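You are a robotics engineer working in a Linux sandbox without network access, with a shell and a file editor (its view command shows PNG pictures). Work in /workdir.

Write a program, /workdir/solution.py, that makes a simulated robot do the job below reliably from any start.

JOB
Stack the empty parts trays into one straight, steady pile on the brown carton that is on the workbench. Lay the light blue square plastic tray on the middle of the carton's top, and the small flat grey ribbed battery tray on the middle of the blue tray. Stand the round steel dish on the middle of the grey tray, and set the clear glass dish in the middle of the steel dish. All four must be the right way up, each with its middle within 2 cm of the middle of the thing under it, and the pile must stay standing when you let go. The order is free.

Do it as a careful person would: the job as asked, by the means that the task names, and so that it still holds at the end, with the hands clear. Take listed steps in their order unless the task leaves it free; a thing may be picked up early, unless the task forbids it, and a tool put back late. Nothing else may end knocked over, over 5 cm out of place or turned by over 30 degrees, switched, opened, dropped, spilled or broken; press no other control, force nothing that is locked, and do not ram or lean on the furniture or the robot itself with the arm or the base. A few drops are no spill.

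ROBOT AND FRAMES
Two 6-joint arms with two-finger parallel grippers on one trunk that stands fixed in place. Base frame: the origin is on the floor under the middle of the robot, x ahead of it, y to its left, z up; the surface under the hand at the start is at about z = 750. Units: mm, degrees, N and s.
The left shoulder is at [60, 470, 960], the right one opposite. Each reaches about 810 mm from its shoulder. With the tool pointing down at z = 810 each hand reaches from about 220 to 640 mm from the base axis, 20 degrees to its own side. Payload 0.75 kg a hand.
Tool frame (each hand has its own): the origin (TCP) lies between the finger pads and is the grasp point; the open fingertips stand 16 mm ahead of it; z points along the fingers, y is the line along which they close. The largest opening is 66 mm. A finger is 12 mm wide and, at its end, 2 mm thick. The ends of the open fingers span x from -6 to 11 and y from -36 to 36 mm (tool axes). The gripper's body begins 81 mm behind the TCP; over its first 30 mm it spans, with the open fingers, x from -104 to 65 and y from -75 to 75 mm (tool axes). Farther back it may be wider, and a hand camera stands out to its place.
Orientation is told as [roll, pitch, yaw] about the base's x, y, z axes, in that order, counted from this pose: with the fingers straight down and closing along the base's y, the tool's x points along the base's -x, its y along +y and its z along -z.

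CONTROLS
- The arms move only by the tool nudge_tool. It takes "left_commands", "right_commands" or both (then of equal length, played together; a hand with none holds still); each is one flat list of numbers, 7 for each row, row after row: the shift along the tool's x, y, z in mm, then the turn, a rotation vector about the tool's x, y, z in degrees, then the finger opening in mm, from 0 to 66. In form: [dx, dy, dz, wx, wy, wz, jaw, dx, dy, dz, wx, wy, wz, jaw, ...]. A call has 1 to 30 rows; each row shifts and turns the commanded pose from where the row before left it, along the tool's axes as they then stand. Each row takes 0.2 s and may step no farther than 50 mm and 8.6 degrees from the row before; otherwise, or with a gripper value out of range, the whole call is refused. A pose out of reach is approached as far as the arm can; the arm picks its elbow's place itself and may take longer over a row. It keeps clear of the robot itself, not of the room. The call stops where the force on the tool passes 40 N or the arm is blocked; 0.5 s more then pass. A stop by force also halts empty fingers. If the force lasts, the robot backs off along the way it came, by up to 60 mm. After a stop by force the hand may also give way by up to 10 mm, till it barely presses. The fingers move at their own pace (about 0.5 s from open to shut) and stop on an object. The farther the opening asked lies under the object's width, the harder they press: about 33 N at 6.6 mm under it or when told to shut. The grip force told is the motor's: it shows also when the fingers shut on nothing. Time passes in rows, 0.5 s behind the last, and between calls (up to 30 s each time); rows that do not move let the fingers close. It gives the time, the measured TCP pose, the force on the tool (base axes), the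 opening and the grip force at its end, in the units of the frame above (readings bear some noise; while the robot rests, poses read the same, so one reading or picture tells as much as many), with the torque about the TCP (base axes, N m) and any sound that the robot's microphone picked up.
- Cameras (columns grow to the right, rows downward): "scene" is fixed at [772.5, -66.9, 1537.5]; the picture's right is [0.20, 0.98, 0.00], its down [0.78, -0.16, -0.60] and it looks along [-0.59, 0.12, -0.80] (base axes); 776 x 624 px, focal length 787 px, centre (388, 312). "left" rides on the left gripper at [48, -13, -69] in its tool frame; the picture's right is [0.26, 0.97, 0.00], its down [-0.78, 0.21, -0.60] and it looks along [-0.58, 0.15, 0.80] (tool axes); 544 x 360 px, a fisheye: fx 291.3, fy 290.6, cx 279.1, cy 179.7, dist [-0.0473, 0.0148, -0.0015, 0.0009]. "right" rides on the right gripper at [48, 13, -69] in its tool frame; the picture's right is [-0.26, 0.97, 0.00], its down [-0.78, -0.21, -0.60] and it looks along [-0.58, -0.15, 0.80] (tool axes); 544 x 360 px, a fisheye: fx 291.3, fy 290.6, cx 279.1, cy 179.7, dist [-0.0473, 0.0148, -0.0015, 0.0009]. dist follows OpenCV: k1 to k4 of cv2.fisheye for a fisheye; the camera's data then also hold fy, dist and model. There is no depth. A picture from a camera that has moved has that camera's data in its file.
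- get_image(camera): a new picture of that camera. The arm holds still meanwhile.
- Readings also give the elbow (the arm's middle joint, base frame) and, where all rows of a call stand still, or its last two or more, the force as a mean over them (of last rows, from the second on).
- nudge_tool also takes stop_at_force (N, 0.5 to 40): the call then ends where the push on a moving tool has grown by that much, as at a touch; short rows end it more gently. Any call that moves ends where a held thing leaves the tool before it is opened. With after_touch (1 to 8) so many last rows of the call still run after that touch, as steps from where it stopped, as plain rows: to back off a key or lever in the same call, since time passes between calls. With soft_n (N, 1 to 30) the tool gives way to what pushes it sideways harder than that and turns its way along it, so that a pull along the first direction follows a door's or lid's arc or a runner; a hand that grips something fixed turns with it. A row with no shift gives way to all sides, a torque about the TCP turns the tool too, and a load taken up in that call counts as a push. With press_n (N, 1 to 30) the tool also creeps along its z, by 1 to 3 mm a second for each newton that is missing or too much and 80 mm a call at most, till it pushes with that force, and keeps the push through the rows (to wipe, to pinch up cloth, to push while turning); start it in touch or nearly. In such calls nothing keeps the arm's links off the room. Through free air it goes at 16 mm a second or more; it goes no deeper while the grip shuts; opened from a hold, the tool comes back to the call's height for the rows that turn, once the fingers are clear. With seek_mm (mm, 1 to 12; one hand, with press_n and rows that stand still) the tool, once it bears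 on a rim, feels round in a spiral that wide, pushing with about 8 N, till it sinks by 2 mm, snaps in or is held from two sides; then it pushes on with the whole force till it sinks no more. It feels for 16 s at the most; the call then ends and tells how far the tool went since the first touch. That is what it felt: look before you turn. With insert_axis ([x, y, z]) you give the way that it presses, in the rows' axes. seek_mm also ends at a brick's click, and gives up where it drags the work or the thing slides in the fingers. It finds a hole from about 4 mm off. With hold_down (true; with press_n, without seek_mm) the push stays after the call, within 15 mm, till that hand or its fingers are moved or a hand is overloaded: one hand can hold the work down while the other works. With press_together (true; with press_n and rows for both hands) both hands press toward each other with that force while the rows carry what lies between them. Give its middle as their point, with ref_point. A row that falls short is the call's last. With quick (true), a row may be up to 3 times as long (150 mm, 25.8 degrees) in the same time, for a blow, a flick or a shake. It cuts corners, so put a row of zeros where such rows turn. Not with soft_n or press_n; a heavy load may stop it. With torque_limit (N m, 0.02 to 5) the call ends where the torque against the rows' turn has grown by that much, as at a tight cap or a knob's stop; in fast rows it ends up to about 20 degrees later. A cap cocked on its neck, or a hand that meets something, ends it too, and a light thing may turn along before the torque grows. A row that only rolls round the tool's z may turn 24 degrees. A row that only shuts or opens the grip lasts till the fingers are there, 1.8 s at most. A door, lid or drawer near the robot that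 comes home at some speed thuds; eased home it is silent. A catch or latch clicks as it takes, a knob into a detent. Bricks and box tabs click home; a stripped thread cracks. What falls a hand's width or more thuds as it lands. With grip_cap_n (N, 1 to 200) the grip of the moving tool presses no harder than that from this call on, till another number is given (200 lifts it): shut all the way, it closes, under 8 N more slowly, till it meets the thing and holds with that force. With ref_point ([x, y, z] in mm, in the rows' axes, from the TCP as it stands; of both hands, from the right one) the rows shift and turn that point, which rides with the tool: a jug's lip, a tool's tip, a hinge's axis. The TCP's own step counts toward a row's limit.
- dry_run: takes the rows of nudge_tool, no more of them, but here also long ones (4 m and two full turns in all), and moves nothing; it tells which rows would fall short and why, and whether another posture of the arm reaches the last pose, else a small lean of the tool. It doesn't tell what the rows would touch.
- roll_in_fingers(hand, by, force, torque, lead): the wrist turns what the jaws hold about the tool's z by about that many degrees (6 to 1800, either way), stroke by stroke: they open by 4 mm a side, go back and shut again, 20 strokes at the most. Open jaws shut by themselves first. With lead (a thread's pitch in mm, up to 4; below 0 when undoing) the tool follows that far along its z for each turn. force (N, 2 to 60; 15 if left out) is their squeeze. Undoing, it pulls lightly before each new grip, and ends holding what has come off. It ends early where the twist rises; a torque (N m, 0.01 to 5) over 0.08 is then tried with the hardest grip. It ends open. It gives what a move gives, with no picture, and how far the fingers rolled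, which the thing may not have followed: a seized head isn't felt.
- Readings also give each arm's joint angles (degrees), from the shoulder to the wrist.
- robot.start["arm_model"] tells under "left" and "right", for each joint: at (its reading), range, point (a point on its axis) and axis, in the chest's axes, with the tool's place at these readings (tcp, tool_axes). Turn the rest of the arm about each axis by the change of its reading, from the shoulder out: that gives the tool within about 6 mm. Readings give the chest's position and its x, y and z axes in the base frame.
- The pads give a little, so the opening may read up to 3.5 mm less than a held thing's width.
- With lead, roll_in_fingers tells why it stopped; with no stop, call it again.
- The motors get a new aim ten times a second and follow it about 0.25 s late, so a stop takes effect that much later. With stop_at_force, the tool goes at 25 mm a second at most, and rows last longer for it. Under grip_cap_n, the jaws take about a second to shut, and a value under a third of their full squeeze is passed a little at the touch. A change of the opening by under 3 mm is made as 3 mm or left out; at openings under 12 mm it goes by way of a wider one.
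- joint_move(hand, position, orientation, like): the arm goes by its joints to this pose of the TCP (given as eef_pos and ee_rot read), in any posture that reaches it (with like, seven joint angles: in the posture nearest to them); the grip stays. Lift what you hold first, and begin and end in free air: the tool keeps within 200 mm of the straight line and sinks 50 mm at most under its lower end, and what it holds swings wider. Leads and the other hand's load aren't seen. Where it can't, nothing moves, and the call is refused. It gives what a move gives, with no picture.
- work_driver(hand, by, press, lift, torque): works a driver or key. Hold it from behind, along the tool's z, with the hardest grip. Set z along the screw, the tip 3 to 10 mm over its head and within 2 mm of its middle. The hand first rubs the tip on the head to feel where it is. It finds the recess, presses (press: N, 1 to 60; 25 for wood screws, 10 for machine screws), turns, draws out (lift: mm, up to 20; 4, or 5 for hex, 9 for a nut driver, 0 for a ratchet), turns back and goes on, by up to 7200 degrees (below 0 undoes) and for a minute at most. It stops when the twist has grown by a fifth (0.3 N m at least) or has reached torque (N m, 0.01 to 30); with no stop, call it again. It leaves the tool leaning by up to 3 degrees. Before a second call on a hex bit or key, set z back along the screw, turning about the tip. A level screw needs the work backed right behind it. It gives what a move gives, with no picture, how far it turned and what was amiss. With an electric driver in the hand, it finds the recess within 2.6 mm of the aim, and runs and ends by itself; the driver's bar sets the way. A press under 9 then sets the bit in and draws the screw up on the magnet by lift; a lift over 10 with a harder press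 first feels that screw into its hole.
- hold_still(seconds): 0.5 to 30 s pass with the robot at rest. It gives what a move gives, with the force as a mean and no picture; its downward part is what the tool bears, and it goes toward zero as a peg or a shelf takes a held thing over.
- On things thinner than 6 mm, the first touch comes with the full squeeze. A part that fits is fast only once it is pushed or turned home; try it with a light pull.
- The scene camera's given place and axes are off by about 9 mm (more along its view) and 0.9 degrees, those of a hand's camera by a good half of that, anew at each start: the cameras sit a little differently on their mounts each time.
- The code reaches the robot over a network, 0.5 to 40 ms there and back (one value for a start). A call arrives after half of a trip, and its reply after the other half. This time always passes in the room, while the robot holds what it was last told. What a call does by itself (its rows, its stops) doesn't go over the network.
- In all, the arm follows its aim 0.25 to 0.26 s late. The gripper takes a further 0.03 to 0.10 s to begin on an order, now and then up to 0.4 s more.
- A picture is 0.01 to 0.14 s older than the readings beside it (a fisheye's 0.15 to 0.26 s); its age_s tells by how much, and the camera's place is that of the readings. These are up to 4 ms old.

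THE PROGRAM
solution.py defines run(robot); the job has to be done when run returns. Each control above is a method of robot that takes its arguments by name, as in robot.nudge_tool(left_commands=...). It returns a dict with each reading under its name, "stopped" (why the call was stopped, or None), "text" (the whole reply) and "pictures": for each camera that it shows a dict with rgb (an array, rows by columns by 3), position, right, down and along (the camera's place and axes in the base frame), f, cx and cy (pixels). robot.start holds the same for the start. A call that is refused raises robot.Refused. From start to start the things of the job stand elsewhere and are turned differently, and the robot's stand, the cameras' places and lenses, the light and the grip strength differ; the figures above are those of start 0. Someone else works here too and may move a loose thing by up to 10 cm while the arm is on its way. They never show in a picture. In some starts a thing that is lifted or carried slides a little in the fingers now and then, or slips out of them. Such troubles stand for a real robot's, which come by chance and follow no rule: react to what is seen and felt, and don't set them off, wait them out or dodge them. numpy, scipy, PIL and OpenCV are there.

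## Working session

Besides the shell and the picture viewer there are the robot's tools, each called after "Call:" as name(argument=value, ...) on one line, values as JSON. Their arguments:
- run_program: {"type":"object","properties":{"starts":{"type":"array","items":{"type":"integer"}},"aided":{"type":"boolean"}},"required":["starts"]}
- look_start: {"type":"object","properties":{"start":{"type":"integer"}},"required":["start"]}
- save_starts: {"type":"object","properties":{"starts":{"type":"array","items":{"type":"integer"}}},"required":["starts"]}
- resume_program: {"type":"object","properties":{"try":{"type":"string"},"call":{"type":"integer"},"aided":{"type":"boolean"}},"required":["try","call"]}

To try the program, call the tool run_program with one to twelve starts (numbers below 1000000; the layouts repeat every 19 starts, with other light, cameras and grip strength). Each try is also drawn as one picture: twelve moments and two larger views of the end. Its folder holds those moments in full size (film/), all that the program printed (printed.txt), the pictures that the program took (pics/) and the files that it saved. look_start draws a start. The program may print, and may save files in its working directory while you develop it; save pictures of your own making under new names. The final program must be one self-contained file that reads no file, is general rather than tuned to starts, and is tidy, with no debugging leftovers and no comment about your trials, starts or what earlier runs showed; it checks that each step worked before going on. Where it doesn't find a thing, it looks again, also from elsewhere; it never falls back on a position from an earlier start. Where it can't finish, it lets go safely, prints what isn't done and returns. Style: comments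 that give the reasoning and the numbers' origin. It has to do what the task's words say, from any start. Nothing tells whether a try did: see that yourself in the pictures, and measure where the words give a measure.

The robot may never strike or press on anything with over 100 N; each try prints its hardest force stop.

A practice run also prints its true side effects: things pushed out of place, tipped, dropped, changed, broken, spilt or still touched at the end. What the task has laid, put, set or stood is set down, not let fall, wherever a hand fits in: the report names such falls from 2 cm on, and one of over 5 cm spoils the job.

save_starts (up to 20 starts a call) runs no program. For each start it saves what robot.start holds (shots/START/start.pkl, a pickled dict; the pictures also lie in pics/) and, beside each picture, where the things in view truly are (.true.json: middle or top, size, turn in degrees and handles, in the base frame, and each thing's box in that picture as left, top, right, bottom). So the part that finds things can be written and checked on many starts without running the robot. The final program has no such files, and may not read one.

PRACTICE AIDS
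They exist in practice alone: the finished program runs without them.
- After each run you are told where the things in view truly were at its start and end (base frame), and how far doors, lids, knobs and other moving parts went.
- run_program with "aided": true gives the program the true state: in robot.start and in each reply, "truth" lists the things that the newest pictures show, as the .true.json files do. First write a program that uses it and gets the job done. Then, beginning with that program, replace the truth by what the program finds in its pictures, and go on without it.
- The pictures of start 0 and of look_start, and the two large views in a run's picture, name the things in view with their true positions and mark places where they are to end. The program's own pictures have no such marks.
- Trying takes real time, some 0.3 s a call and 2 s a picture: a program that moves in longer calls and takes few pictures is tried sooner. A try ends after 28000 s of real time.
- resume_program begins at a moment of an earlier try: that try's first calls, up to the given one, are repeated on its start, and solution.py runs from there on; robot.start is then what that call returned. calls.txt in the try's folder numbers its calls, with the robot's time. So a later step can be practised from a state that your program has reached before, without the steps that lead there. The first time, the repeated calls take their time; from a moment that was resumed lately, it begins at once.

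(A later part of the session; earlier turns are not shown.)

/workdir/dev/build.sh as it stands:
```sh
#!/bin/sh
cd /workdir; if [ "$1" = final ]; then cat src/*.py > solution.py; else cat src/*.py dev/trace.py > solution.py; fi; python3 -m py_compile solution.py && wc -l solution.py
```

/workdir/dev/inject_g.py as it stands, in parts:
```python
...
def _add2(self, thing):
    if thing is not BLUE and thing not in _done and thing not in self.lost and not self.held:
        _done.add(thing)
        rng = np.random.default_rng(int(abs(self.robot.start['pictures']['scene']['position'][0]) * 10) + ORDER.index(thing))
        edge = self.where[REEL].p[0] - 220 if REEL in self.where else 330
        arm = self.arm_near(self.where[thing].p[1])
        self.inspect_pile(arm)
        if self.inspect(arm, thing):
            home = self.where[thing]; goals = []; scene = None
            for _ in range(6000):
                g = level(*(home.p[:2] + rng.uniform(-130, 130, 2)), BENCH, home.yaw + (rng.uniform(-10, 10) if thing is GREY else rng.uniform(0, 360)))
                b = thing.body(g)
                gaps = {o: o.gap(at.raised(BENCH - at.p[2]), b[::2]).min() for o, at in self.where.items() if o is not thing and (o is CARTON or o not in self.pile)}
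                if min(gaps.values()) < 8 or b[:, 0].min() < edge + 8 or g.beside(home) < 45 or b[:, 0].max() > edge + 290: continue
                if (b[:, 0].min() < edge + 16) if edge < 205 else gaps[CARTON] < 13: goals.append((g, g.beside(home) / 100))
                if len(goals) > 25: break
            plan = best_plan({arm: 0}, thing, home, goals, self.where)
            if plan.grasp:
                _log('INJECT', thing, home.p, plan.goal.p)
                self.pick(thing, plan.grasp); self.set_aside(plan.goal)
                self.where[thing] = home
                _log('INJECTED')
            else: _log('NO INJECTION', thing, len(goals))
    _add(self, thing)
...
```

```bash
cd /workdir && python3 dev/sum.py 044 | grep -v " blue \(left\|right\)" | sed 's/  */ /g' | cut -c1-150; grep -h PILE runs/044*/log.txt | grep glass | cut -c1-160
```

```text
== 044_start204 228 #147 cpu 44
 #44 INJECT grip 1
 #49 INJECT spin -132 -> [ 16. -15. 126. -1. 69. 20.] [ 310.4 -396.9 961.9]
 #49 PRINT Trouble: injected.
 #66 slid from 0.61 hold* grey tray 0.77 0.59 s2 [ 0.1 -2.1 -4.6 5.6 -0.7 0.6] err [-0.7 -1.5 -2.1] yaw 0 tilt 4.6/5 sp0.8
 #72 grey left 4.2 g0 lean 29 | looks 3 rel [ 0.2 -4.6] tilt 0.3/1 | tracgr 0.72 holdgr 0.61 tracbl 0.73
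 #97 slid from 0.82 hold+ steel dish 0.88 0.57 s0 [ 0. 1.1 -2.1 2.8 1.5 1.1] err [ 3.1 4.1 -1.4] yaw 0 tilt 2.4/2 sp1.4
 #100 slid from 0.55 hold* steel dish 0.88 0.57 s1 [-0.1 2.7 -1.9 5.9 1.6 2. ] err [ 2.5 3.3 -0.8] yaw 0 tilt 3.3/2 sp1.5
 #106 steel right 2.7 g0 lean 22 | looks 3 rel [ 2.4 -2.1] tilt 0.5/1 | tracst 0.84 holdst 0.55 tracbl 0.78
 #138 glass left 0.5 g0 lean 5 | looks 3 rel [2.4 0. ] tilt 0.2/2 | tracgl 0.79 holdgl 0.80 tracbl 0.89 tracst 0.57
 END blue 2 z800.0 t0 grey 3 z809.0 t0 steel 4 z817.5 t0 glass 0 z832.0 t1
== 044_start210 245 #153 cpu 48
 #22 slid from 0.61 hold* blue tray 0.74 0.50 s1 [-0.9 2.5 -4. -0.4 2.5 0.2] err [-0.9 0.3 2. ] yaw -0 tilt 2.0/2 sp0.6
 #37 INJECT grip 2
 #42 INJECT spin -131 -> [ 16. -16. 127. -0. 68. 15.] [ 309.6 -397.5 961.8]
 #42 PRINT Trouble: injected.
 #71 grey left 3.6 g0 lean 5 | looks 3 rel [ 0.7 -1.8] tilt 1.9/1 | tracgr 0.78 holdgr 0.58 tracbl 0.67
 #101 steel right 1.8 g0 lean 14 | looks 3 rel [2.3 0.3] tilt 0.2/0 | tracst 0.83 holdst 0.82 tracbl 0.89
 #117 PRINT Trouble: the glass dish is no longer under the hand.
 #137 slid from 0.61 hold* glass dish 0.92 0.46 s2 [ 0.4 -2.4 -5.7 -4.5 -1.3 -0.3] err [-1.6 0.5 1.3] yaw 0 tilt 4.5/5 sp1.9
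 #144 glass left 1.6 g0 lean 14 | looks 3 rel [0.9 1.1] tilt 0.3/1 | tracgl 0.79 holdgl 0.61 tracbl 0.86 tracst 0.59
 END blue 1 z800.0 t0 grey 2 z809.0 t0 steel 1 z817.5 t0 glass 0 z832.0 t1
== 044_start213 225 #139 cpu 44
 #37 INJECT grip 1
 #43 INJECT spin -125 -> [-51. -28. 132. -3. 78. -4.] [187.2 634.4 984.2]
 #43 PRINT Trouble: injected.
 #66 grey left 1.0 g0 lean 5 | looks 3 rel [ 1.6 -0.7] tilt 0.1/1 | tracgr 0.74 holdgr 0.62 tracbl 0.80
 #101 steel right 3.1 g0 lean 22 | looks 3 rel [ 0.9 -0.9] tilt 0.2/1 | tracst 0.72 holdst 0.86 tracbl 0.80
 #130 glass left 0.3 g0 lean 5 | looks 3 rel [0.9 0.1] tilt 0.2/2 | tracgl 0.69 holdgl 0.69 tracbl 0.84 tracst 0.59
 END blue 1 z800.0 t0 grey 3 z809.0 t0 steel 4 z817.5 t0 glass 0 z832.0 t1
== 044_start214 215 #147 cpu 43
 #42 INJECT grip 2
 #46 INJECT spin 43 -> [ 15. -16. 126. 3. 68. 17.] [ 309.4 -397.5 963.5]
 #46 PRINT Trouble: injected.
 #73 grey right 4.1 g0 lean 35 | looks 3 rel [1. 0.2] tilt 0.1/0 | tracgr 0.83 holdgr 0.73 tracbl 0.82
 #104 steel right 3.7 g0 lean 29 | looks 3 rel [ 0.4 -0.2] tilt 0.3/1 | tracst 0.85 holdst 0.82 tracbl 0.65
 #138 glass left 1.6 g0 lean 14 | looks 3 rel [0.6 1. ] tilt 0.6/1 | tracgl 0.76 holdgl 0.75 tracbl 0.73 tracst 0.52
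 END blue 0 z800.0 t0 grey 2 z809.0 t0 steel 4 z817.5 t0 glass 1 z832.0 t1
== 044_start215 256 #172 cpu 66
 #3 find
 #22 find
 #65 INJECT grip 2
 #69 INJECT spin 52 -> [ 15. -16. 126. 2. 69. 16.] [ 311.7 -400.8 966.5]
 #69 PRINT Trouble: injected.
 #90 grey right 2.2 g0 lean 29 | looks 3 rel [-0.1 0.6] tilt 1.1/2 | tracgr 0.79 holdgr 0.70 tracbl 0.76
 #120 steel right 1.6 g0 lean 5 | looks 3 rel [0.8 1.3] tilt 0.1/0 | tracst 0.84 holdst 0.74 tracbl 0.87
 #136 PRINT Trouble: the glass dish is no longer under the hand.
 #154 slid from 0.56 hold* glass dish 0.65 0.41 s1 [ 1.1 -2.4 -2.2 -2.1 -1. -0.2] err [ 1.8 -4.9 -0.2] yaw 0 tilt 1.9/2 sp2.5
 #162 glass left 0.3 g0 lean 5 | looks 3 rel [ 0.8 -0.7] tilt 0.4/4 | tracgl 0.70 holdgl 0.56 tracbl 0.83 tracst 0.60
 END blue 4 z800.0 t0 grey 3 z809.0 t0 steel 2 z817.5 t0 glass 0 z832.0 t2
== 044_start218 218 #145 cpu 42
 #42 INJECT grip 1
 #47 INJECT spin 65 -> [ 16. -17. 126. 2. 69. 13.] [310.9 397.3 967.1]
 #47 PRINT Trouble: injected.
 #68 grey left 2.3 g0 lean 14 | looks 3 rel [ 0.3 -0.4] tilt 0.1/0 | tracgr 0.71 holdgr 0.63 tracbl 0.80
 #97 slid from 0.72 hold+ steel dish 0.80 0.49 s2 [ 0.7 1.7 3.3 0.4 -4.1 -1.7] err [ 4.5 1.2 -0.5] yaw 0 tilt 0.4/1 sp1.3
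 #105 steel right 5.3 g0 lean 41 | looks 3 rel [0.4 0. ] tilt 0.2/1 | tracst 0.85 holdst 0.67 tracbl 0.75
 #136 glass left 0.2 g0 lean 5 | looks 3 rel [0.7 0.6] tilt 0.1/1 | tracgl 0.74 holdgl 0.70 tracbl 0.83 tracst 0.50
 END blue 1 z800.0 t0 grey 2 z809.0 t0 steel 1 z817.5 t0 glass 0 z832.0 t1
  223 #146 PILE carto [436.  83. 750.] t0 blue  [438.  83. 800.] t0 grey  [439.  86. 809.] t0 steel [438.   90.  817.5] t0 glass [438.  90. 832.] t1
  240 #152 PILE carto [435.  67. 750.] t0 blue  [436.  66. 800.] t0 grey  [437.  64. 809.] t0 steel [436.   65.  817.5] t0 glass [436.  65. 832.] t1
  218 #138 PILE carto [370. 130. 750.] t0 blue  [371. 129. 800.] t0 grey  [371. 132. 809.] t0 steel [370.  136.  817.5] t0 glass [370. 136. 832.] t1
  209 #146 PILE carto [510.  65. 750.] t0 blue  [510.  65. 800.] t0 grey  [512.  65. 809.] t0 steel [515.   68.  817.5] t0 glass [514.  68. 832.] t1
  250 #171 PILE carto [416.  77. 750.] t0 blue  [418.  74. 800.] t0 grey  [420.  72. 809.] t0 steel [422.   72.  817.5] t0 glass [422.  72. 832.] t2
  213 #144 PILE carto [420. 152. 750.] t0 blue  [421. 151. 800.] t0 grey  [421. 149. 809.] t0 steel [420.  149.  817.5] t0 glass [420. 149. 832.] t1
```

```bash
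cd /workdir && sed -e "s/if (b\[:, 0\].min() < edge + 16) if edge < 205 else gaps\[CARTON\] < 13:/if min(gaps.values()) < 11:/; s/min(gaps.values()) < 8 or/min(gaps.values()) < 6 or/; s/g.beside(home) < 45/g.beside(home) < 55/; s/goals.append((g, g.beside(home) \/ 100))/goals.append((g, 0))/; s/len(goals) > 25/len(goals) > 2/" dev/inject_g.py > dev/inject_i.py && diff dev/inject_g.py dev/inject_i.py | grep '^>' | cut -c1-170; sh dev/build.sh && cat dev/inject_i.py >> solution.py
```

```text
>                 if min(gaps.values()) < 6 or b[:, 0].min() < edge + 8 or g.beside(home) < 55 or b[:, 0].max() > edge + 290: continue
>                 if min(gaps.values()) < 11: goals.append((g, 0))
>                 if len(goals) > 2: break
1560 solution.py
```

Call:
run_program(starts=[222,224,226,230,236,237,238], aided=true)

```text
start 222: the program ran to its end; ended at 317 s after 212 calls; force stops 0; side effects: none; picture: runs/045_start222/film.png
truly, at the start (base frame, mm): board holder middle [500.0, 220.0, 797.0], turned 180.0 degrees; sensor board carton middle [467.0, 5.0, 775.0], turned -165.0 degrees; battery tray middle [455.0, -153.0, 754.0], turned 180.0 degrees; steel parts dish middle [342.0, -262.0, 763.0], turned 90.0 degrees; glass dish middle [321.0, 139.0, 766.0], turned 36.0 degrees; wire reel middle [500.0, 220.0, 770.0], turned 180.0 degrees; solder wire dispenser middle [586.0, -178.0, 758.0], turned 2.0 degrees; cross screwdriver middle [690.0, 135.0, 765.0], turned -175.0 degrees; magnifying glass middle [670.0, 450.0, 759.0], turned -160.0 degrees
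truly, at the end (base frame, mm): board holder middle [468.0, 3.0, 807.0], turned 106.0 degrees; sensor board carton middle [467.0, 5.0, 775.0], turned -165.0 degrees; battery tray middle [470.0, 8.0, 813.0], turned -165.0 degrees; steel parts dish middle [470.0, 10.0, 830.0], turned -97.0 degrees; glass dish middle [470.0, 10.0, 848.0], turned -22.0 degrees; wire reel middle [500.0, 220.0, 770.0], turned 180.0 degrees; magnifying glass middle [670.0, 450.0, 759.0], turned -160.0 degrees; cartridge fuse middle [595.0, -550.0, 753.0], turned -11.0 degrees; solder wire dispenser middle [586.0, -178.0, 758.0], turned 2.0 degrees; cartridge fuse middle [595.0, -600.0, 753.0], turned -11.0 degrees; soldering iron cord middle [671.0, -388.0, 757.0]
truly, parts that move: fume extractor switch turns from -12 (shut) to 12 (open) degrees: -12 at the start, -12 to -12 on the way, -12 at the end; extractor rotor turns from 0 (shut) to 360 (open) degrees: 0 at the start, 0 to 0 on the way, 0 at the end; temperature knob turns from 0 (shut) to 240 (open) degrees: 0 at the start, 0 to 0 on the way, 0 at the end; soldering station switch turns from -12 (shut) to 12 (open) degrees: -12 at the start, -12 to -12 on the way, -12 at the end

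start 224: the program ran to its end; ended at 330 s after 211 calls; force stops 0; side effects: none; picture: runs/045_start224/film.png
truly, at the start (base frame, mm): board holder middle [450.0, 270.0, 797.0], turned 180.0 degrees; sensor board carton middle [459.0, 101.0, 775.0], turned 4.0 degrees; battery tray middle [437.0, -40.0, 754.0], turned 180.0 degrees; steel parts dish middle [458.0, -314.0, 763.0], turned -177.0 degrees; glass dish middle [307.0, 183.0, 766.0], turned -128.0 degrees; solder wire dispenser middle [536.0, -128.0, 758.0], turned 2.0 degrees; wire reel middle [450.0, 270.0, 770.0], turned 180.0 degrees; sensor board middle [620.0, -130.0, 756.0], turned -96.0 degrees; controller board middle [620.0, 0.0, 758.0], turned -83.0 degrees; soldering iron cord middle [621.0, -338.0, 757.0]; fume extractor switch middle [753.0, -163.0, 883.0], turned to -12.0 degrees (shut -12.0, open 12.0); cross screwdriver middle [640.0, 185.0, 765.0], turned -175.0 degrees; soldering iron middle [727.0, -240.0, 794.0], turned -90.0 degrees
truly, at the end (base frame, mm): board holder middle [458.0, 101.0, 807.0], turned 94.0 degrees; sensor board carton middle [459.0, 101.0, 775.0], turned 4.0 degrees; battery tray middle [458.0, 97.0, 813.0], turned -177.0 degrees; steel parts dish middle [459.0, 103.0, 830.0], turned -59.0 degrees; glass dish middle [459.0, 103.0, 848.0], turned 106.0 degrees; cartridge fuse middle [545.0, -500.0, 753.0], turned -11.0 degrees; cartridge fuse middle [545.0, -550.0, 753.0], turned -11.0 degrees; soldering iron cord middle [621.0, -338.0, 757.0]; solder wire dispenser middle [536.0, -128.0, 758.0], turned 2.0 degrees; usb stick middle [588.0, -591.0, 754.0], turned -110.0 degrees; rechargeable battery middle [650.0,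 -440.0, 757.0], turned 180.0 degrees; leather desk pad middle [424.0, -738.0, 751.0], turned -179.0 degrees
truly, parts that move: fume extractor switch turns from -12 (shut) to 12 (open) degrees: -12 at the start, -12 to -12 on the way, -12 at the end; extractor rotor turns from 0 (shut) to 360 (open) degrees: 0 at the start, 0 to 0 on the way, 0 at the end; temperature knob turns from 0 (shut) to 240 (open) degrees: 0 at the start, 0 to 0 on the way, 0 at the end

start 226: the program ran to its end; ended at 266 s after 178 calls; force stops 0; side effects: none; picture: runs/045_start226/film.png
truly, at the start (base frame, mm): board holder middle [450.0, 270.0, 797.0], turned 180.0 degrees; sensor board carton middle [486.0, 39.0, 775.0], turned 89.0 degrees; battery tray middle [399.0, -99.0, 754.0], turned 180.0 degrees; steel parts dish middle [328.0, -250.0, 763.0], turned 170.0 degrees; glass dish middle [371.0, 163.0, 766.0], turned -160.0 degrees; wire reel middle [450.0, 270.0, 770.0], turned 180.0 degrees; solder wire dispenser middle [536.0, -128.0, 758.0], turned 2.0 degrees; cross screwdriver middle [640.0, 185.0, 765.0], turned -175.0 degrees; controller board middle [620.0, 0.0, 758.0], turned -83.0 degrees; sensor board middle [620.0, -130.0, 756.0], turned -96.0 degrees; magnifying glass middle [620.0, 500.0, 759.0], turned -160.0 degrees; antistatic brush middle [722.0, 110.0, 756.0], turned -172.0 degrees
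truly, at the end (base frame, mm): board holder middle [488.0, 39.0, 807.0], turned 134.0 degrees; sensor board carton middle [486.0, 39.0, 775.0], turned 89.0 degrees; battery tray middle [485.0, 40.0, 813.0], turned -135.0 degrees; steel parts dish middle [485.0, 42.0, 830.0], turned -102.0 degrees; glass dish middle [485.0, 42.0, 848.0], turned -155.0 degrees; wire reel middle [450.0, 270.0, 770.0], turned 180.0 degrees; cartridge fuse middle [545.0, -500.0, 753.0], turned -11.0 degrees; cartridge fuse middle [545.0, -550.0, 753.0], turned -11.0 degrees; magnifying glass middle [620.0, 500.0, 759.0], turned -160.0 degrees; soldering iron cord middle [621.0, -338.0, 757.0]; usb stick middle [588.0, -591.0, 754.0], turned -110.0 degrees; solder wire dispenser middle [536.0, -128.0, 758.0], turned 2.0 degrees; rechargeable battery middle [650.0, -440.0, 757.0], turned 180.0 degrees; leather desk pad middle [424.0, -738.0, 751.0], turned -179.0 degrees; cross screwdriver middle [640.0, 185.0, 765.0], turned -175.0 degrees
truly, parts that move: fume extractor switch turns from -12 (shut) to 12 (open) degrees: -12 at the start, -12 to -12 on the way, -12 at the end; extractor rotor turns from 0 (shut) to 360 (open) degrees: 0 at the start, 0 to 0 on the way, 0 at the end
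Trouble: the grey tray is no longer under the hand.

start 230: the program ran to its end; ended at 302 s after 207 calls; force stops 0; side effects: none; picture: runs/045_start230/film.png
truly, at the start (base frame, mm): board holder middle [500.0, 220.0, 797.0], turned 180.0 degrees; sensor board carton middle [520.0, 0.0, 775.0], turned 180.0 degrees; battery tray middle [501.0, -142.0, 754.0], turned 180.0 degrees; steel parts dish middle [332.0, -191.0, 763.0], turned -171.0 degrees; glass dish middle [394.0, -8.0, 766.0], turned 38.0 degrees; wire reel middle [500.0, 220.0, 770.0], turned 180.0 degrees; solder wire dispenser middle [586.0, -178.0, 758.0], turned 2.0 degrees
truly, at the end (base frame, mm): board holder middle [522.0, 0.0, 807.0], turned 120.0 degrees; sensor board carton middle [520.0, 0.0, 775.0], turned 180.0 degrees; battery tray middle [519.0, 0.0, 813.0], turned -149.0 degrees; steel parts dish middle [519.0, 2.0, 830.0], turned 105.0 degrees; glass dish middle [519.0, 2.0, 848.0], turned -5.0 degrees; wire reel middle [500.0, 220.0, 770.0], turned 180.0 degrees; cartridge fuse middle [595.0, -550.0, 753.0], turned -11.0 degrees; solder wire dispenser middle [586.0, -178.0, 758.0], turned 2.0 degrees; cartridge fuse middle [595.0, -600.0, 753.0], turned -11.0 degrees; soldering iron cord middle [671.0, -388.0, 757.0]
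truly, parts that move: fume extractor switch turns from -12 (shut) to 12 (open) degrees: -12 at the start, -12 to -12 on the way, -12 at the end; extractor rotor turns from 0 (shut) to 360 (open) degrees: 0 at the start, 0 to 0 on the way, 0 at the end
Trouble: the grey tray is no longer under the hand.

start 236: the program ran to its end; ended at 353 s after 246 calls; force stops 0; side effects: none; picture: runs/045_start236/film.png
truly, at the start (base frame, mm): board holder middle [450.0, 370.0, 797.0], turned 180.0 degrees; sensor board carton middle [456.0, 128.0, 775.0], turned -74.0 degrees; battery tray middle [471.0, -127.0, 754.0], turned 180.0 degrees; steel parts dish middle [285.0, -42.0, 763.0], turned 119.0 degrees; glass dish middle [297.0, 282.0, 766.0], turned 79.0 degrees; solder wire dispenser middle [536.0, -28.0, 758.0], turned 2.0 degrees; wire reel middle [450.0, 370.0, 770.0], turned 180.0 degrees; sensor board middle [620.0, -30.0, 756.0], turned -96.0 degrees; controller board middle [620.0, 100.0, 758.0], turned -83.0 degrees; magnifying glass middle [620.0, 600.0, 759.0], turned -160.0 degrees; cross screwdriver middle [640.0, 285.0, 765.0], turned -175.0 degrees; soldering iron cord middle [621.0, -238.0, 757.0]; fume extractor switch middle [753.0, -63.0, 883.0], turned to -12.0 degrees (shut -12.0, open 12.0); soldering iron middle [727.0, -140.0, 794.0], turned -90.0 degrees
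truly, at the end (base frame, mm): board holder middle [457.0, 128.0, 807.0], turned 136.0 degrees; sensor board carton middle [456.0, 128.0, 775.0], turned -74.0 degrees; battery tray middle [456.0, 131.0, 813.0], turned -133.0 degrees; steel parts dish middle [455.0, 130.0, 830.0], turned -110.0 degrees; glass dish middle [455.0, 130.0, 848.0], turned 11.0 degrees; wire reel middle [450.0, 370.0, 770.0], turned 180.0 degrees; cartridge fuse middle [545.0, -400.0, 753.0], turned -11.0 degrees; cartridge fuse middle [545.0, -450.0, 753.0], turned -11.0 degrees; leather desk pad middle [424.0, -638.0, 751.0], turned -179.0 degrees; usb stick middle [589.0, -491.0, 754.0], turned -110.0 degrees; magnifying glass middle [620.0, 600.0, 759.0], turned -160.0 degrees; debug adapter middle [466.0, -713.0, 766.0], turned -180.0 degrees; rechargeable battery middle [630.0, -530.0, 757.0], turned 180.0 degrees; rechargeable battery middle [650.0, -340.0, 757.0], turned 180.0 degrees; cross screwdriver middle [640.0, 285.0, 765.0], turned -175.0 degrees; soldering iron cord middle [621.0, -238.0, 757.0]
truly, parts that move: fume extractor switch turns from -12 (shut) to 12 (open) degrees: -12 at the start, -12 to -12 on the way, -12 at the end; extractor rotor turns from 0 (shut) to 360 (open) degrees: 0 at the start, 0 to 0 on the way, 0 at the end; temperature knob turns from 0 (shut) to 240 (open) degrees: 0 at the start, 0 to 0 on the way, 0 at the end
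Trouble: the grey tray is no longer under the hand.

start 237: the program ran to its end; ended at 340 s after 225 calls; force stops 0; side effects: none; picture: runs/045_start237/film.png
truly, at the start (base frame, mm): board holder middle [500.0, 320.0, 797.0], turned 180.0 degrees; sensor board carton middle [420.0, 152.0, 775.0], turned 95.0 degrees; battery tray middle [366.0, -44.0, 754.0], turned 180.0 degrees; steel parts dish middle [454.0, -284.0, 763.0], turned 76.0 degrees; glass dish middle [371.0, 310.0, 766.0], turned 154.0 degrees; solder wire dispenser middle [586.0, -78.0, 758.0], turned 2.0 degrees; wire reel middle [500.0, 320.0, 770.0], turned 180.0 degrees; sensor board middle [670.0, -80.0, 756.0], turned -96.0 degrees; controller board middle [670.0, 50.0, 758.0], turned -83.0 degrees; soldering iron cord middle [671.0, -288.0, 757.0]; soldering iron middle [777.0, -190.0, 794.0], turned -90.0 degrees; fume extractor switch middle [803.0, -113.0, 883.0], turned to -12.0 degrees (shut -12.0, open 12.0); cartridge fuse middle [595.0, -450.0, 753.0], turned -11.0 degrees
truly, at the end (base frame, mm): board holder middle [420.0, 150.0, 807.0], turned 95.0 degrees; sensor board carton middle [420.0, 152.0, 775.0], turned 95.0 degrees; battery tray middle [422.0, 147.0, 813.0], turned -174.0 degrees; steel parts dish middle [422.0, 147.0, 830.0], turned -142.0 degrees; glass dish middle [423.0, 147.0, 848.0], turned 63.0 degrees; wire reel middle [500.0, 320.0, 770.0], turned 180.0 degrees; cartridge fuse middle [595.0, -450.0, 753.0], turned -11.0 degrees; cartridge fuse middle [595.0, -500.0, 753.0], turned -11.0 degrees; leather desk pad middle [474.0, -688.0, 751.0], turned -179.0 degrees; usb stick middle [639.0, -541.0, 754.0], turned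 -110.0 degrees; magnifying glass middle [670.0, 550.0, 759.0], turned -160.0 degrees; soldering iron cord middle [671.0, -288.0, 757.0]
truly, parts that move: fume extractor switch turns from -12 (shut) to 12 (open) degrees: -12 at the start, -12 to -12 on the way, -12 at the end; temperature knob turns from 0 (shut) to 240 (open) degrees: 0 at the start, 0 to 0 on the way, 0 at the end
Trouble: the glass dish is not where it was last seen.
Trouble: the glass dish is not where it was last seen.
Trouble: the glass dish is not where it was last seen.

start 238: the program ran to its end; ended at 293 s after 196 calls; force stops 0; side effects: none; picture: runs/045_start238/film.png
truly, at the start (base frame, mm): board holder middle [450.0, 270.0, 797.0], turned 180.0 degrees; sensor board carton middle [457.0, 86.0, 775.0], turned -10.0 degrees; battery tray middle [367.0, -72.0, 754.0], turned 180.0 degrees; steel parts dish middle [361.0, -351.0, 763.0], turned -173.0 degrees; glass dish middle [289.0, 277.0, 766.0], turned -24.0 degrees; wire reel middle [450.0, 270.0, 770.0], turned 180.0 degrees; solder wire dispenser middle [536.0, -128.0, 758.0], turned 2.0 degrees; cross screwdriver middle [640.0, 185.0, 765.0], turned -175.0 degrees; controller board middle [620.0, 0.0, 758.0], turned -83.0 degrees; sensor board middle [620.0, -130.0, 756.0], turned -96.0 degrees; antistatic brush middle [722.0, 110.0, 756.0], turned -172.0 degrees; soldering iron cord middle [621.0, -338.0, 757.0]; fume extractor switch middle [753.0, -163.0, 883.0], turned to -12.0 degrees (shut -12.0, open 12.0); magnifying glass middle [620.0, 500.0, 759.0], turned -160.0 degrees
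truly, at the end (base frame, mm): board holder middle [457.0, 86.0, 807.0], turned 170.0 degrees; sensor board carton middle [457.0, 86.0, 775.0], turned -10.0 degrees; battery tray middle [457.0, 86.0, 813.0], turned 81.0 degrees; steel parts dish middle [459.0, 90.0, 830.0], turned -45.0 degrees; glass dish middle [459.0, 90.0, 848.0], turned -87.0 degrees; wire reel middle [450.0, 270.0, 770.0], turned 180.0 degrees; cartridge fuse middle [545.0, -500.0, 753.0], turned -11.0 degrees; cartridge fuse middle [545.0, -550.0, 753.0], turned -11.0 degrees; magnifying glass middle [620.0, 500.0, 759.0], turned -160.0 degrees; soldering iron cord middle [621.0, -338.0, 757.0]; usb stick middle [588.0, -591.0, 754.0], turned -110.0 degrees; solder wire dispenser middle [536.0, -128.0, 758.0], turned 2.0 degrees; rechargeable battery middle [650.0, -440.0, 757.0], turned 180.0 degrees; leather desk pad middle [424.0, -738.0, 751.0], turned -179.0 degrees; rechargeable battery middle [630.0, -630.0, 757.0], turned 180.0 degrees; rechargeable battery middle [650.0, -600.0, 757.0], turned 180.0 degrees
truly, parts that move: fume extractor switch turns from -12 (shut) to 12 (open) degrees: -12 at the start, -12 to -12 on the way, -12 at the end; extractor rotor turns from 0 (shut) to 360 (open) degrees: 0 at the start, 0 to 0 on the way, 0 at the end
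```

```bash
cd /workdir && python3 dev/sum.py 045 | grep -v " blue \(left\|right\)\|slid from" | sed 's/  */ /g' | cut -c1-130
```

```text
== 045_start222 317 #212 cpu 64
 #40 INJECT grey tray [ 462.7 -156.3 750. ] [ 401.5 -131.4 750. ]
 #82 force [-18.9, -28.5, -2.8]
 #84 force [20.4, 28.3, -2.5]
 #85 force [20.2, 26.3, -2.1]
 #89 force [19.6, 27.4, -3.6]
 #92 grey right 2.9 g0 lean 22 | looks 3 rel [1.5 1.3] tilt 1.1/3 | tracgr 0.73 holdgr 0.68 tracbl 0.82
 #104 INJECT steel dish [ 352.3 -260.3 750. ] [ 448.6 -131.5 750. ]
 #153 steel right 1.1 g0 lean 5 | looks 3 rel [1.3 1.2] tilt 0.2/1 | tracst 0.80 holdst 0.80 tracbl 0.82
 #168 find
 #202 glass left 1.9 g0 lean 22 | looks 3 rel [3.1 0.8] tilt 0.1/0 | tracgl 0.72 holdgl 0.66 tracbl 0.78 tracst 0.57
 END blue 2 z800.0 t0 grey 5 z809.0 t0 steel 2 z817.5 t0 glass 0 z832.0 t1
== 045_start224 330 #211 cpu 65
 #42 INJECT grey tray [433.7 -44. 750. ] [365.6 9.2 750. ]
 #93 grey left 1.4 g0 lean 14 | looks 3 rel [ 0.7 -0.1] tilt 2.9/1 | tracgr 0.75 holdgr 0.64 tracbl 0.80
 #106 NO INJECTION steel dish 0
 #133 steel right 3.4 g0 lean 29 | looks 3 rel [1.1 1. ] tilt 0.8/1 | tracst 0.87 holdst 0.68 tracbl 0.84 tracca 0.67
 #149 INJECT glass dish [313.3 180.9 750. ] [369. 248.4 750. ]
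 #202 glass left 0.4 g0 lean 5 | looks 3 rel [ 0.1 -1.4] tilt 0.3/3 | tracgl 0.78 holdgl 0.09 tracbl 0.89 tracst 0.61
 END blue 1 z800.0 t0 grey 4 z809.0 t0 steel 6 z817.5 t0 glass 0 z832.0 t4
== 045_start226 266 #178 cpu 58
 #39 INJECT grey tray [ 405.4 -100.6 750. ] [ 413. -191.8 750. ]
 #42 PRINT Trouble: the grey tray is no longer under the hand.
 #71 grey right 3.0 g0 lean 29 | looks 3 rel [ 1.1 -0.2] tilt 0.3/0 | tracgr 0.77 holdgr 0.71 tracbl 0.79
 #83 NO INJECTION steel dish 0
 #107 steel right 2.5 g0 lean 14 | looks 3 rel [1.4 0.4] tilt 0.3/1 | tracst 0.82 holdst 0.83 tracbl 0.84
 #120 INJECT glass dish [370.6 160.2 750. ] [364.5 253.9 750. ]
 #168 glass left 1.8 g0 lean 14 | looks 3 rel [1.2 0.2] tilt 0.3/2 | tracgl 0.79 holdgl 0.79 tracbl 0.85 tracst 0.54
 END blue 2 z800.0 t0 grey 3 z809.0 t0 steel 2 z817.5 t0 glass 0 z832.0 t0
== 045_start230 302 #207 cpu 63
 #36 INJECT grey tray [ 499.9 -141.9 750. ] [ 417.6 -170.5 750. ]
 #68 PRINT Trouble: the grey tray is no longer under the hand.
 #93 grey right 6.2 g0 lean 29 | looks 3 rel [3.2 2.1] tilt 0.2/2 | tracgr 0.52 holdgr 0.63 tracbl 0.75
 #105 INJECT steel dish [ 327. -189.1 750. ] [352.8 -96.2 750. ]
 #152 steel right 1.6 g0 lean 14 | looks 3 rel [1.5 1.2] tilt 0.5/1 | tracst 0.71 holdst 0.76 tracbl 0.82
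 #169 NO INJECTION glass dish 3
 #198 glass left 3.0 g0 lean 29 | looks 3 rel [ 2.1 -0.4] tilt 0.3/1 | tracgl 0.73 holdgl 0.75 tracbl 0.76 tracst 0.56
 END blue 2 z800.0 t0 grey 3 z809.0 t0 steel 2 z817.5 t0 glass 0 z832.0 t2
== 045_start236 353 #246 cpu 69
 #42 INJECT grey tray [ 474.9 -129.1 750. ] [355.3 -34.8 750. ]
 #79 PRINT Trouble: the grey tray is no longer under the hand.
 #113 grey left 4.3 g0 lean 5 | looks 4 rel [0.9 0.6] tilt 1.7/4 | tracgr 0.60 holdgr 0.62 tracbl 0.77
 #126 INJECT steel dish [268.8 -38.9 750. ] [360.6 24.7 750. ]
 #174 steel left 0.6 g0 lean 5 | looks 3 rel [1.8 0.8] tilt 0.2/0 | tracst 0.83 holdst 0.82 tracbl 0.83
 #186 INJECT glass dish [288. 278.9 750. ] [316.2 187.4 750. ]
 #237 glass left 0.1 g0 lean 5 | looks 3 rel [3.5 0.2] tilt 0.3/0 | tracgl 0.78 holdgl 0.77 tracbl 0.82 tracst 0.52
 END blue 1 z800.0 t0 grey 3 z809.0 t0 steel 1 z817.5 t0 glass 0 z832.0 t1
== 045_start237 340 #225 cpu 79
 #3 find
 #46 INJECT grey tray [370.7 -43.8 750. ] [332.5 41.2 750. ]
 #91 grey left 0.9 g0 lean 5 | looks 4 rel [ 0.8 -0.3] tilt 2.1/4 | tracgr 0.69 holdgr 0.55 tracbl 0.78
 #104 NO INJECTION steel dish 0
 #127 steel right 5.3 g0 lean 41 | looks 3 rel [1. 0.3] tilt 0.4/1 | tracst 0.80 holdst 0.64 tracbl 0.79
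 #141 INJECT glass dish [374.7 310.9 750. ] [425.1 253.7 750. ]
 #166 PRINT Trouble: the glass dish is not where it was last seen.
 #166 find
 #176 PRINT Trouble: the glass dish is not where it was last seen.
 #176 find
 #188 PRINT Trouble: the glass dish is not where it was last seen.
 #188 find
 #216 glass left 0.4 g0 lean 5 | looks 3 rel [1.3 0.1] tilt 0.2/1 | tracgl 0.75 holdgl 0.74 tracbl 0.81 tracst 0.50
 END blue 2 z800.0 t0 grey 4 z809.0 t0 steel 0 z817.5 t0 glass 1 z832.0 t1
== 045_start238 293 #196 cpu 60
 #36 INJECT grey tray [366.8 -68.6 750. ] [344.9 18. 750. ]
 #89 grey left 1.5 g0 lean 14 | looks 3 rel [-0.9 -1. ] tilt 0.5/1 | tracgr 0.71 holdgr 0.68 tracbl 0.81
 #102 NO INJECTION steel dish 0
 #124 steel right 3.2 g0 lean 22 | looks 3 rel [1.2 0.2] tilt 0.2/1 | tracst 0.85 holdst 0.81 tracbl 0.71
 #137 INJECT glass dish [284.4 275.7 750. ] [367.7 297.4 750. ]
 #187 glass left 0.5 g0 lean 5 | looks 3 rel [ 1.5 -0.8] tilt 0.4/3 | tracgl 0.73 holdgl 0.62 tracbl 0.91 tracst 0.62
 END blue 0 z800.0 t0 grey 0 z809.0 t0 steel 4 z817.5 t0 glass 0 z832.0 t2
```

```bash
cd /workdir && ls && ls src dev && wc -l src/* && sh dev/build.sh final && wc -l solution.py && awk 'length>120' solution.py | head
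```

```text
__pycache__
crops.py
dev
old
pics
runs
shots
solution.py
src
start0
dev:
base0.py
bench_scene.py
bench_sight.py
build.sh
confuse.py
core.py
det0.pkl
det0.py
det1.py
dims.py
drag.py
drops.py
ed.py
exp1.py
exp2.py
exp3.py
expc.py
fingerfit.py
gather.py
gload.py
greyrib.py
greywall.py
hyst.py
inject_a.py
inject_b.py
inject_c.py
inject_d.py
inject_e.py
inject_f.py
inject_g.py
inject_h.py
inject_i.py
inject_r.py
jl.py
kin0.py
lg.sh
lib.py
mont.py
mounts.pkl
plat.py
rank.py
ring.py
show.py
sum.py
surv.pkl
surv.py
surv2.py
sweep.py
t1.py
t10.py
t11.py
t12.py
t13.py
t2.py
t4.py
t5.py
t6.py
t7.py
t8.py
t9.py
trace.py
views.py
zoom.py

src:
10_geometry.py
20_things.py
30_vision.py
40_arm.py
50_plan.py
60_job.py
   90 src/10_geometry.py
  180 src/20_things.py
  270 src/30_vision.py
  202 src/40_arm.py
  116 src/50_plan.py
  609 src/60_job.py
 1467 total
1467 solution.py
1467 solution.py
```

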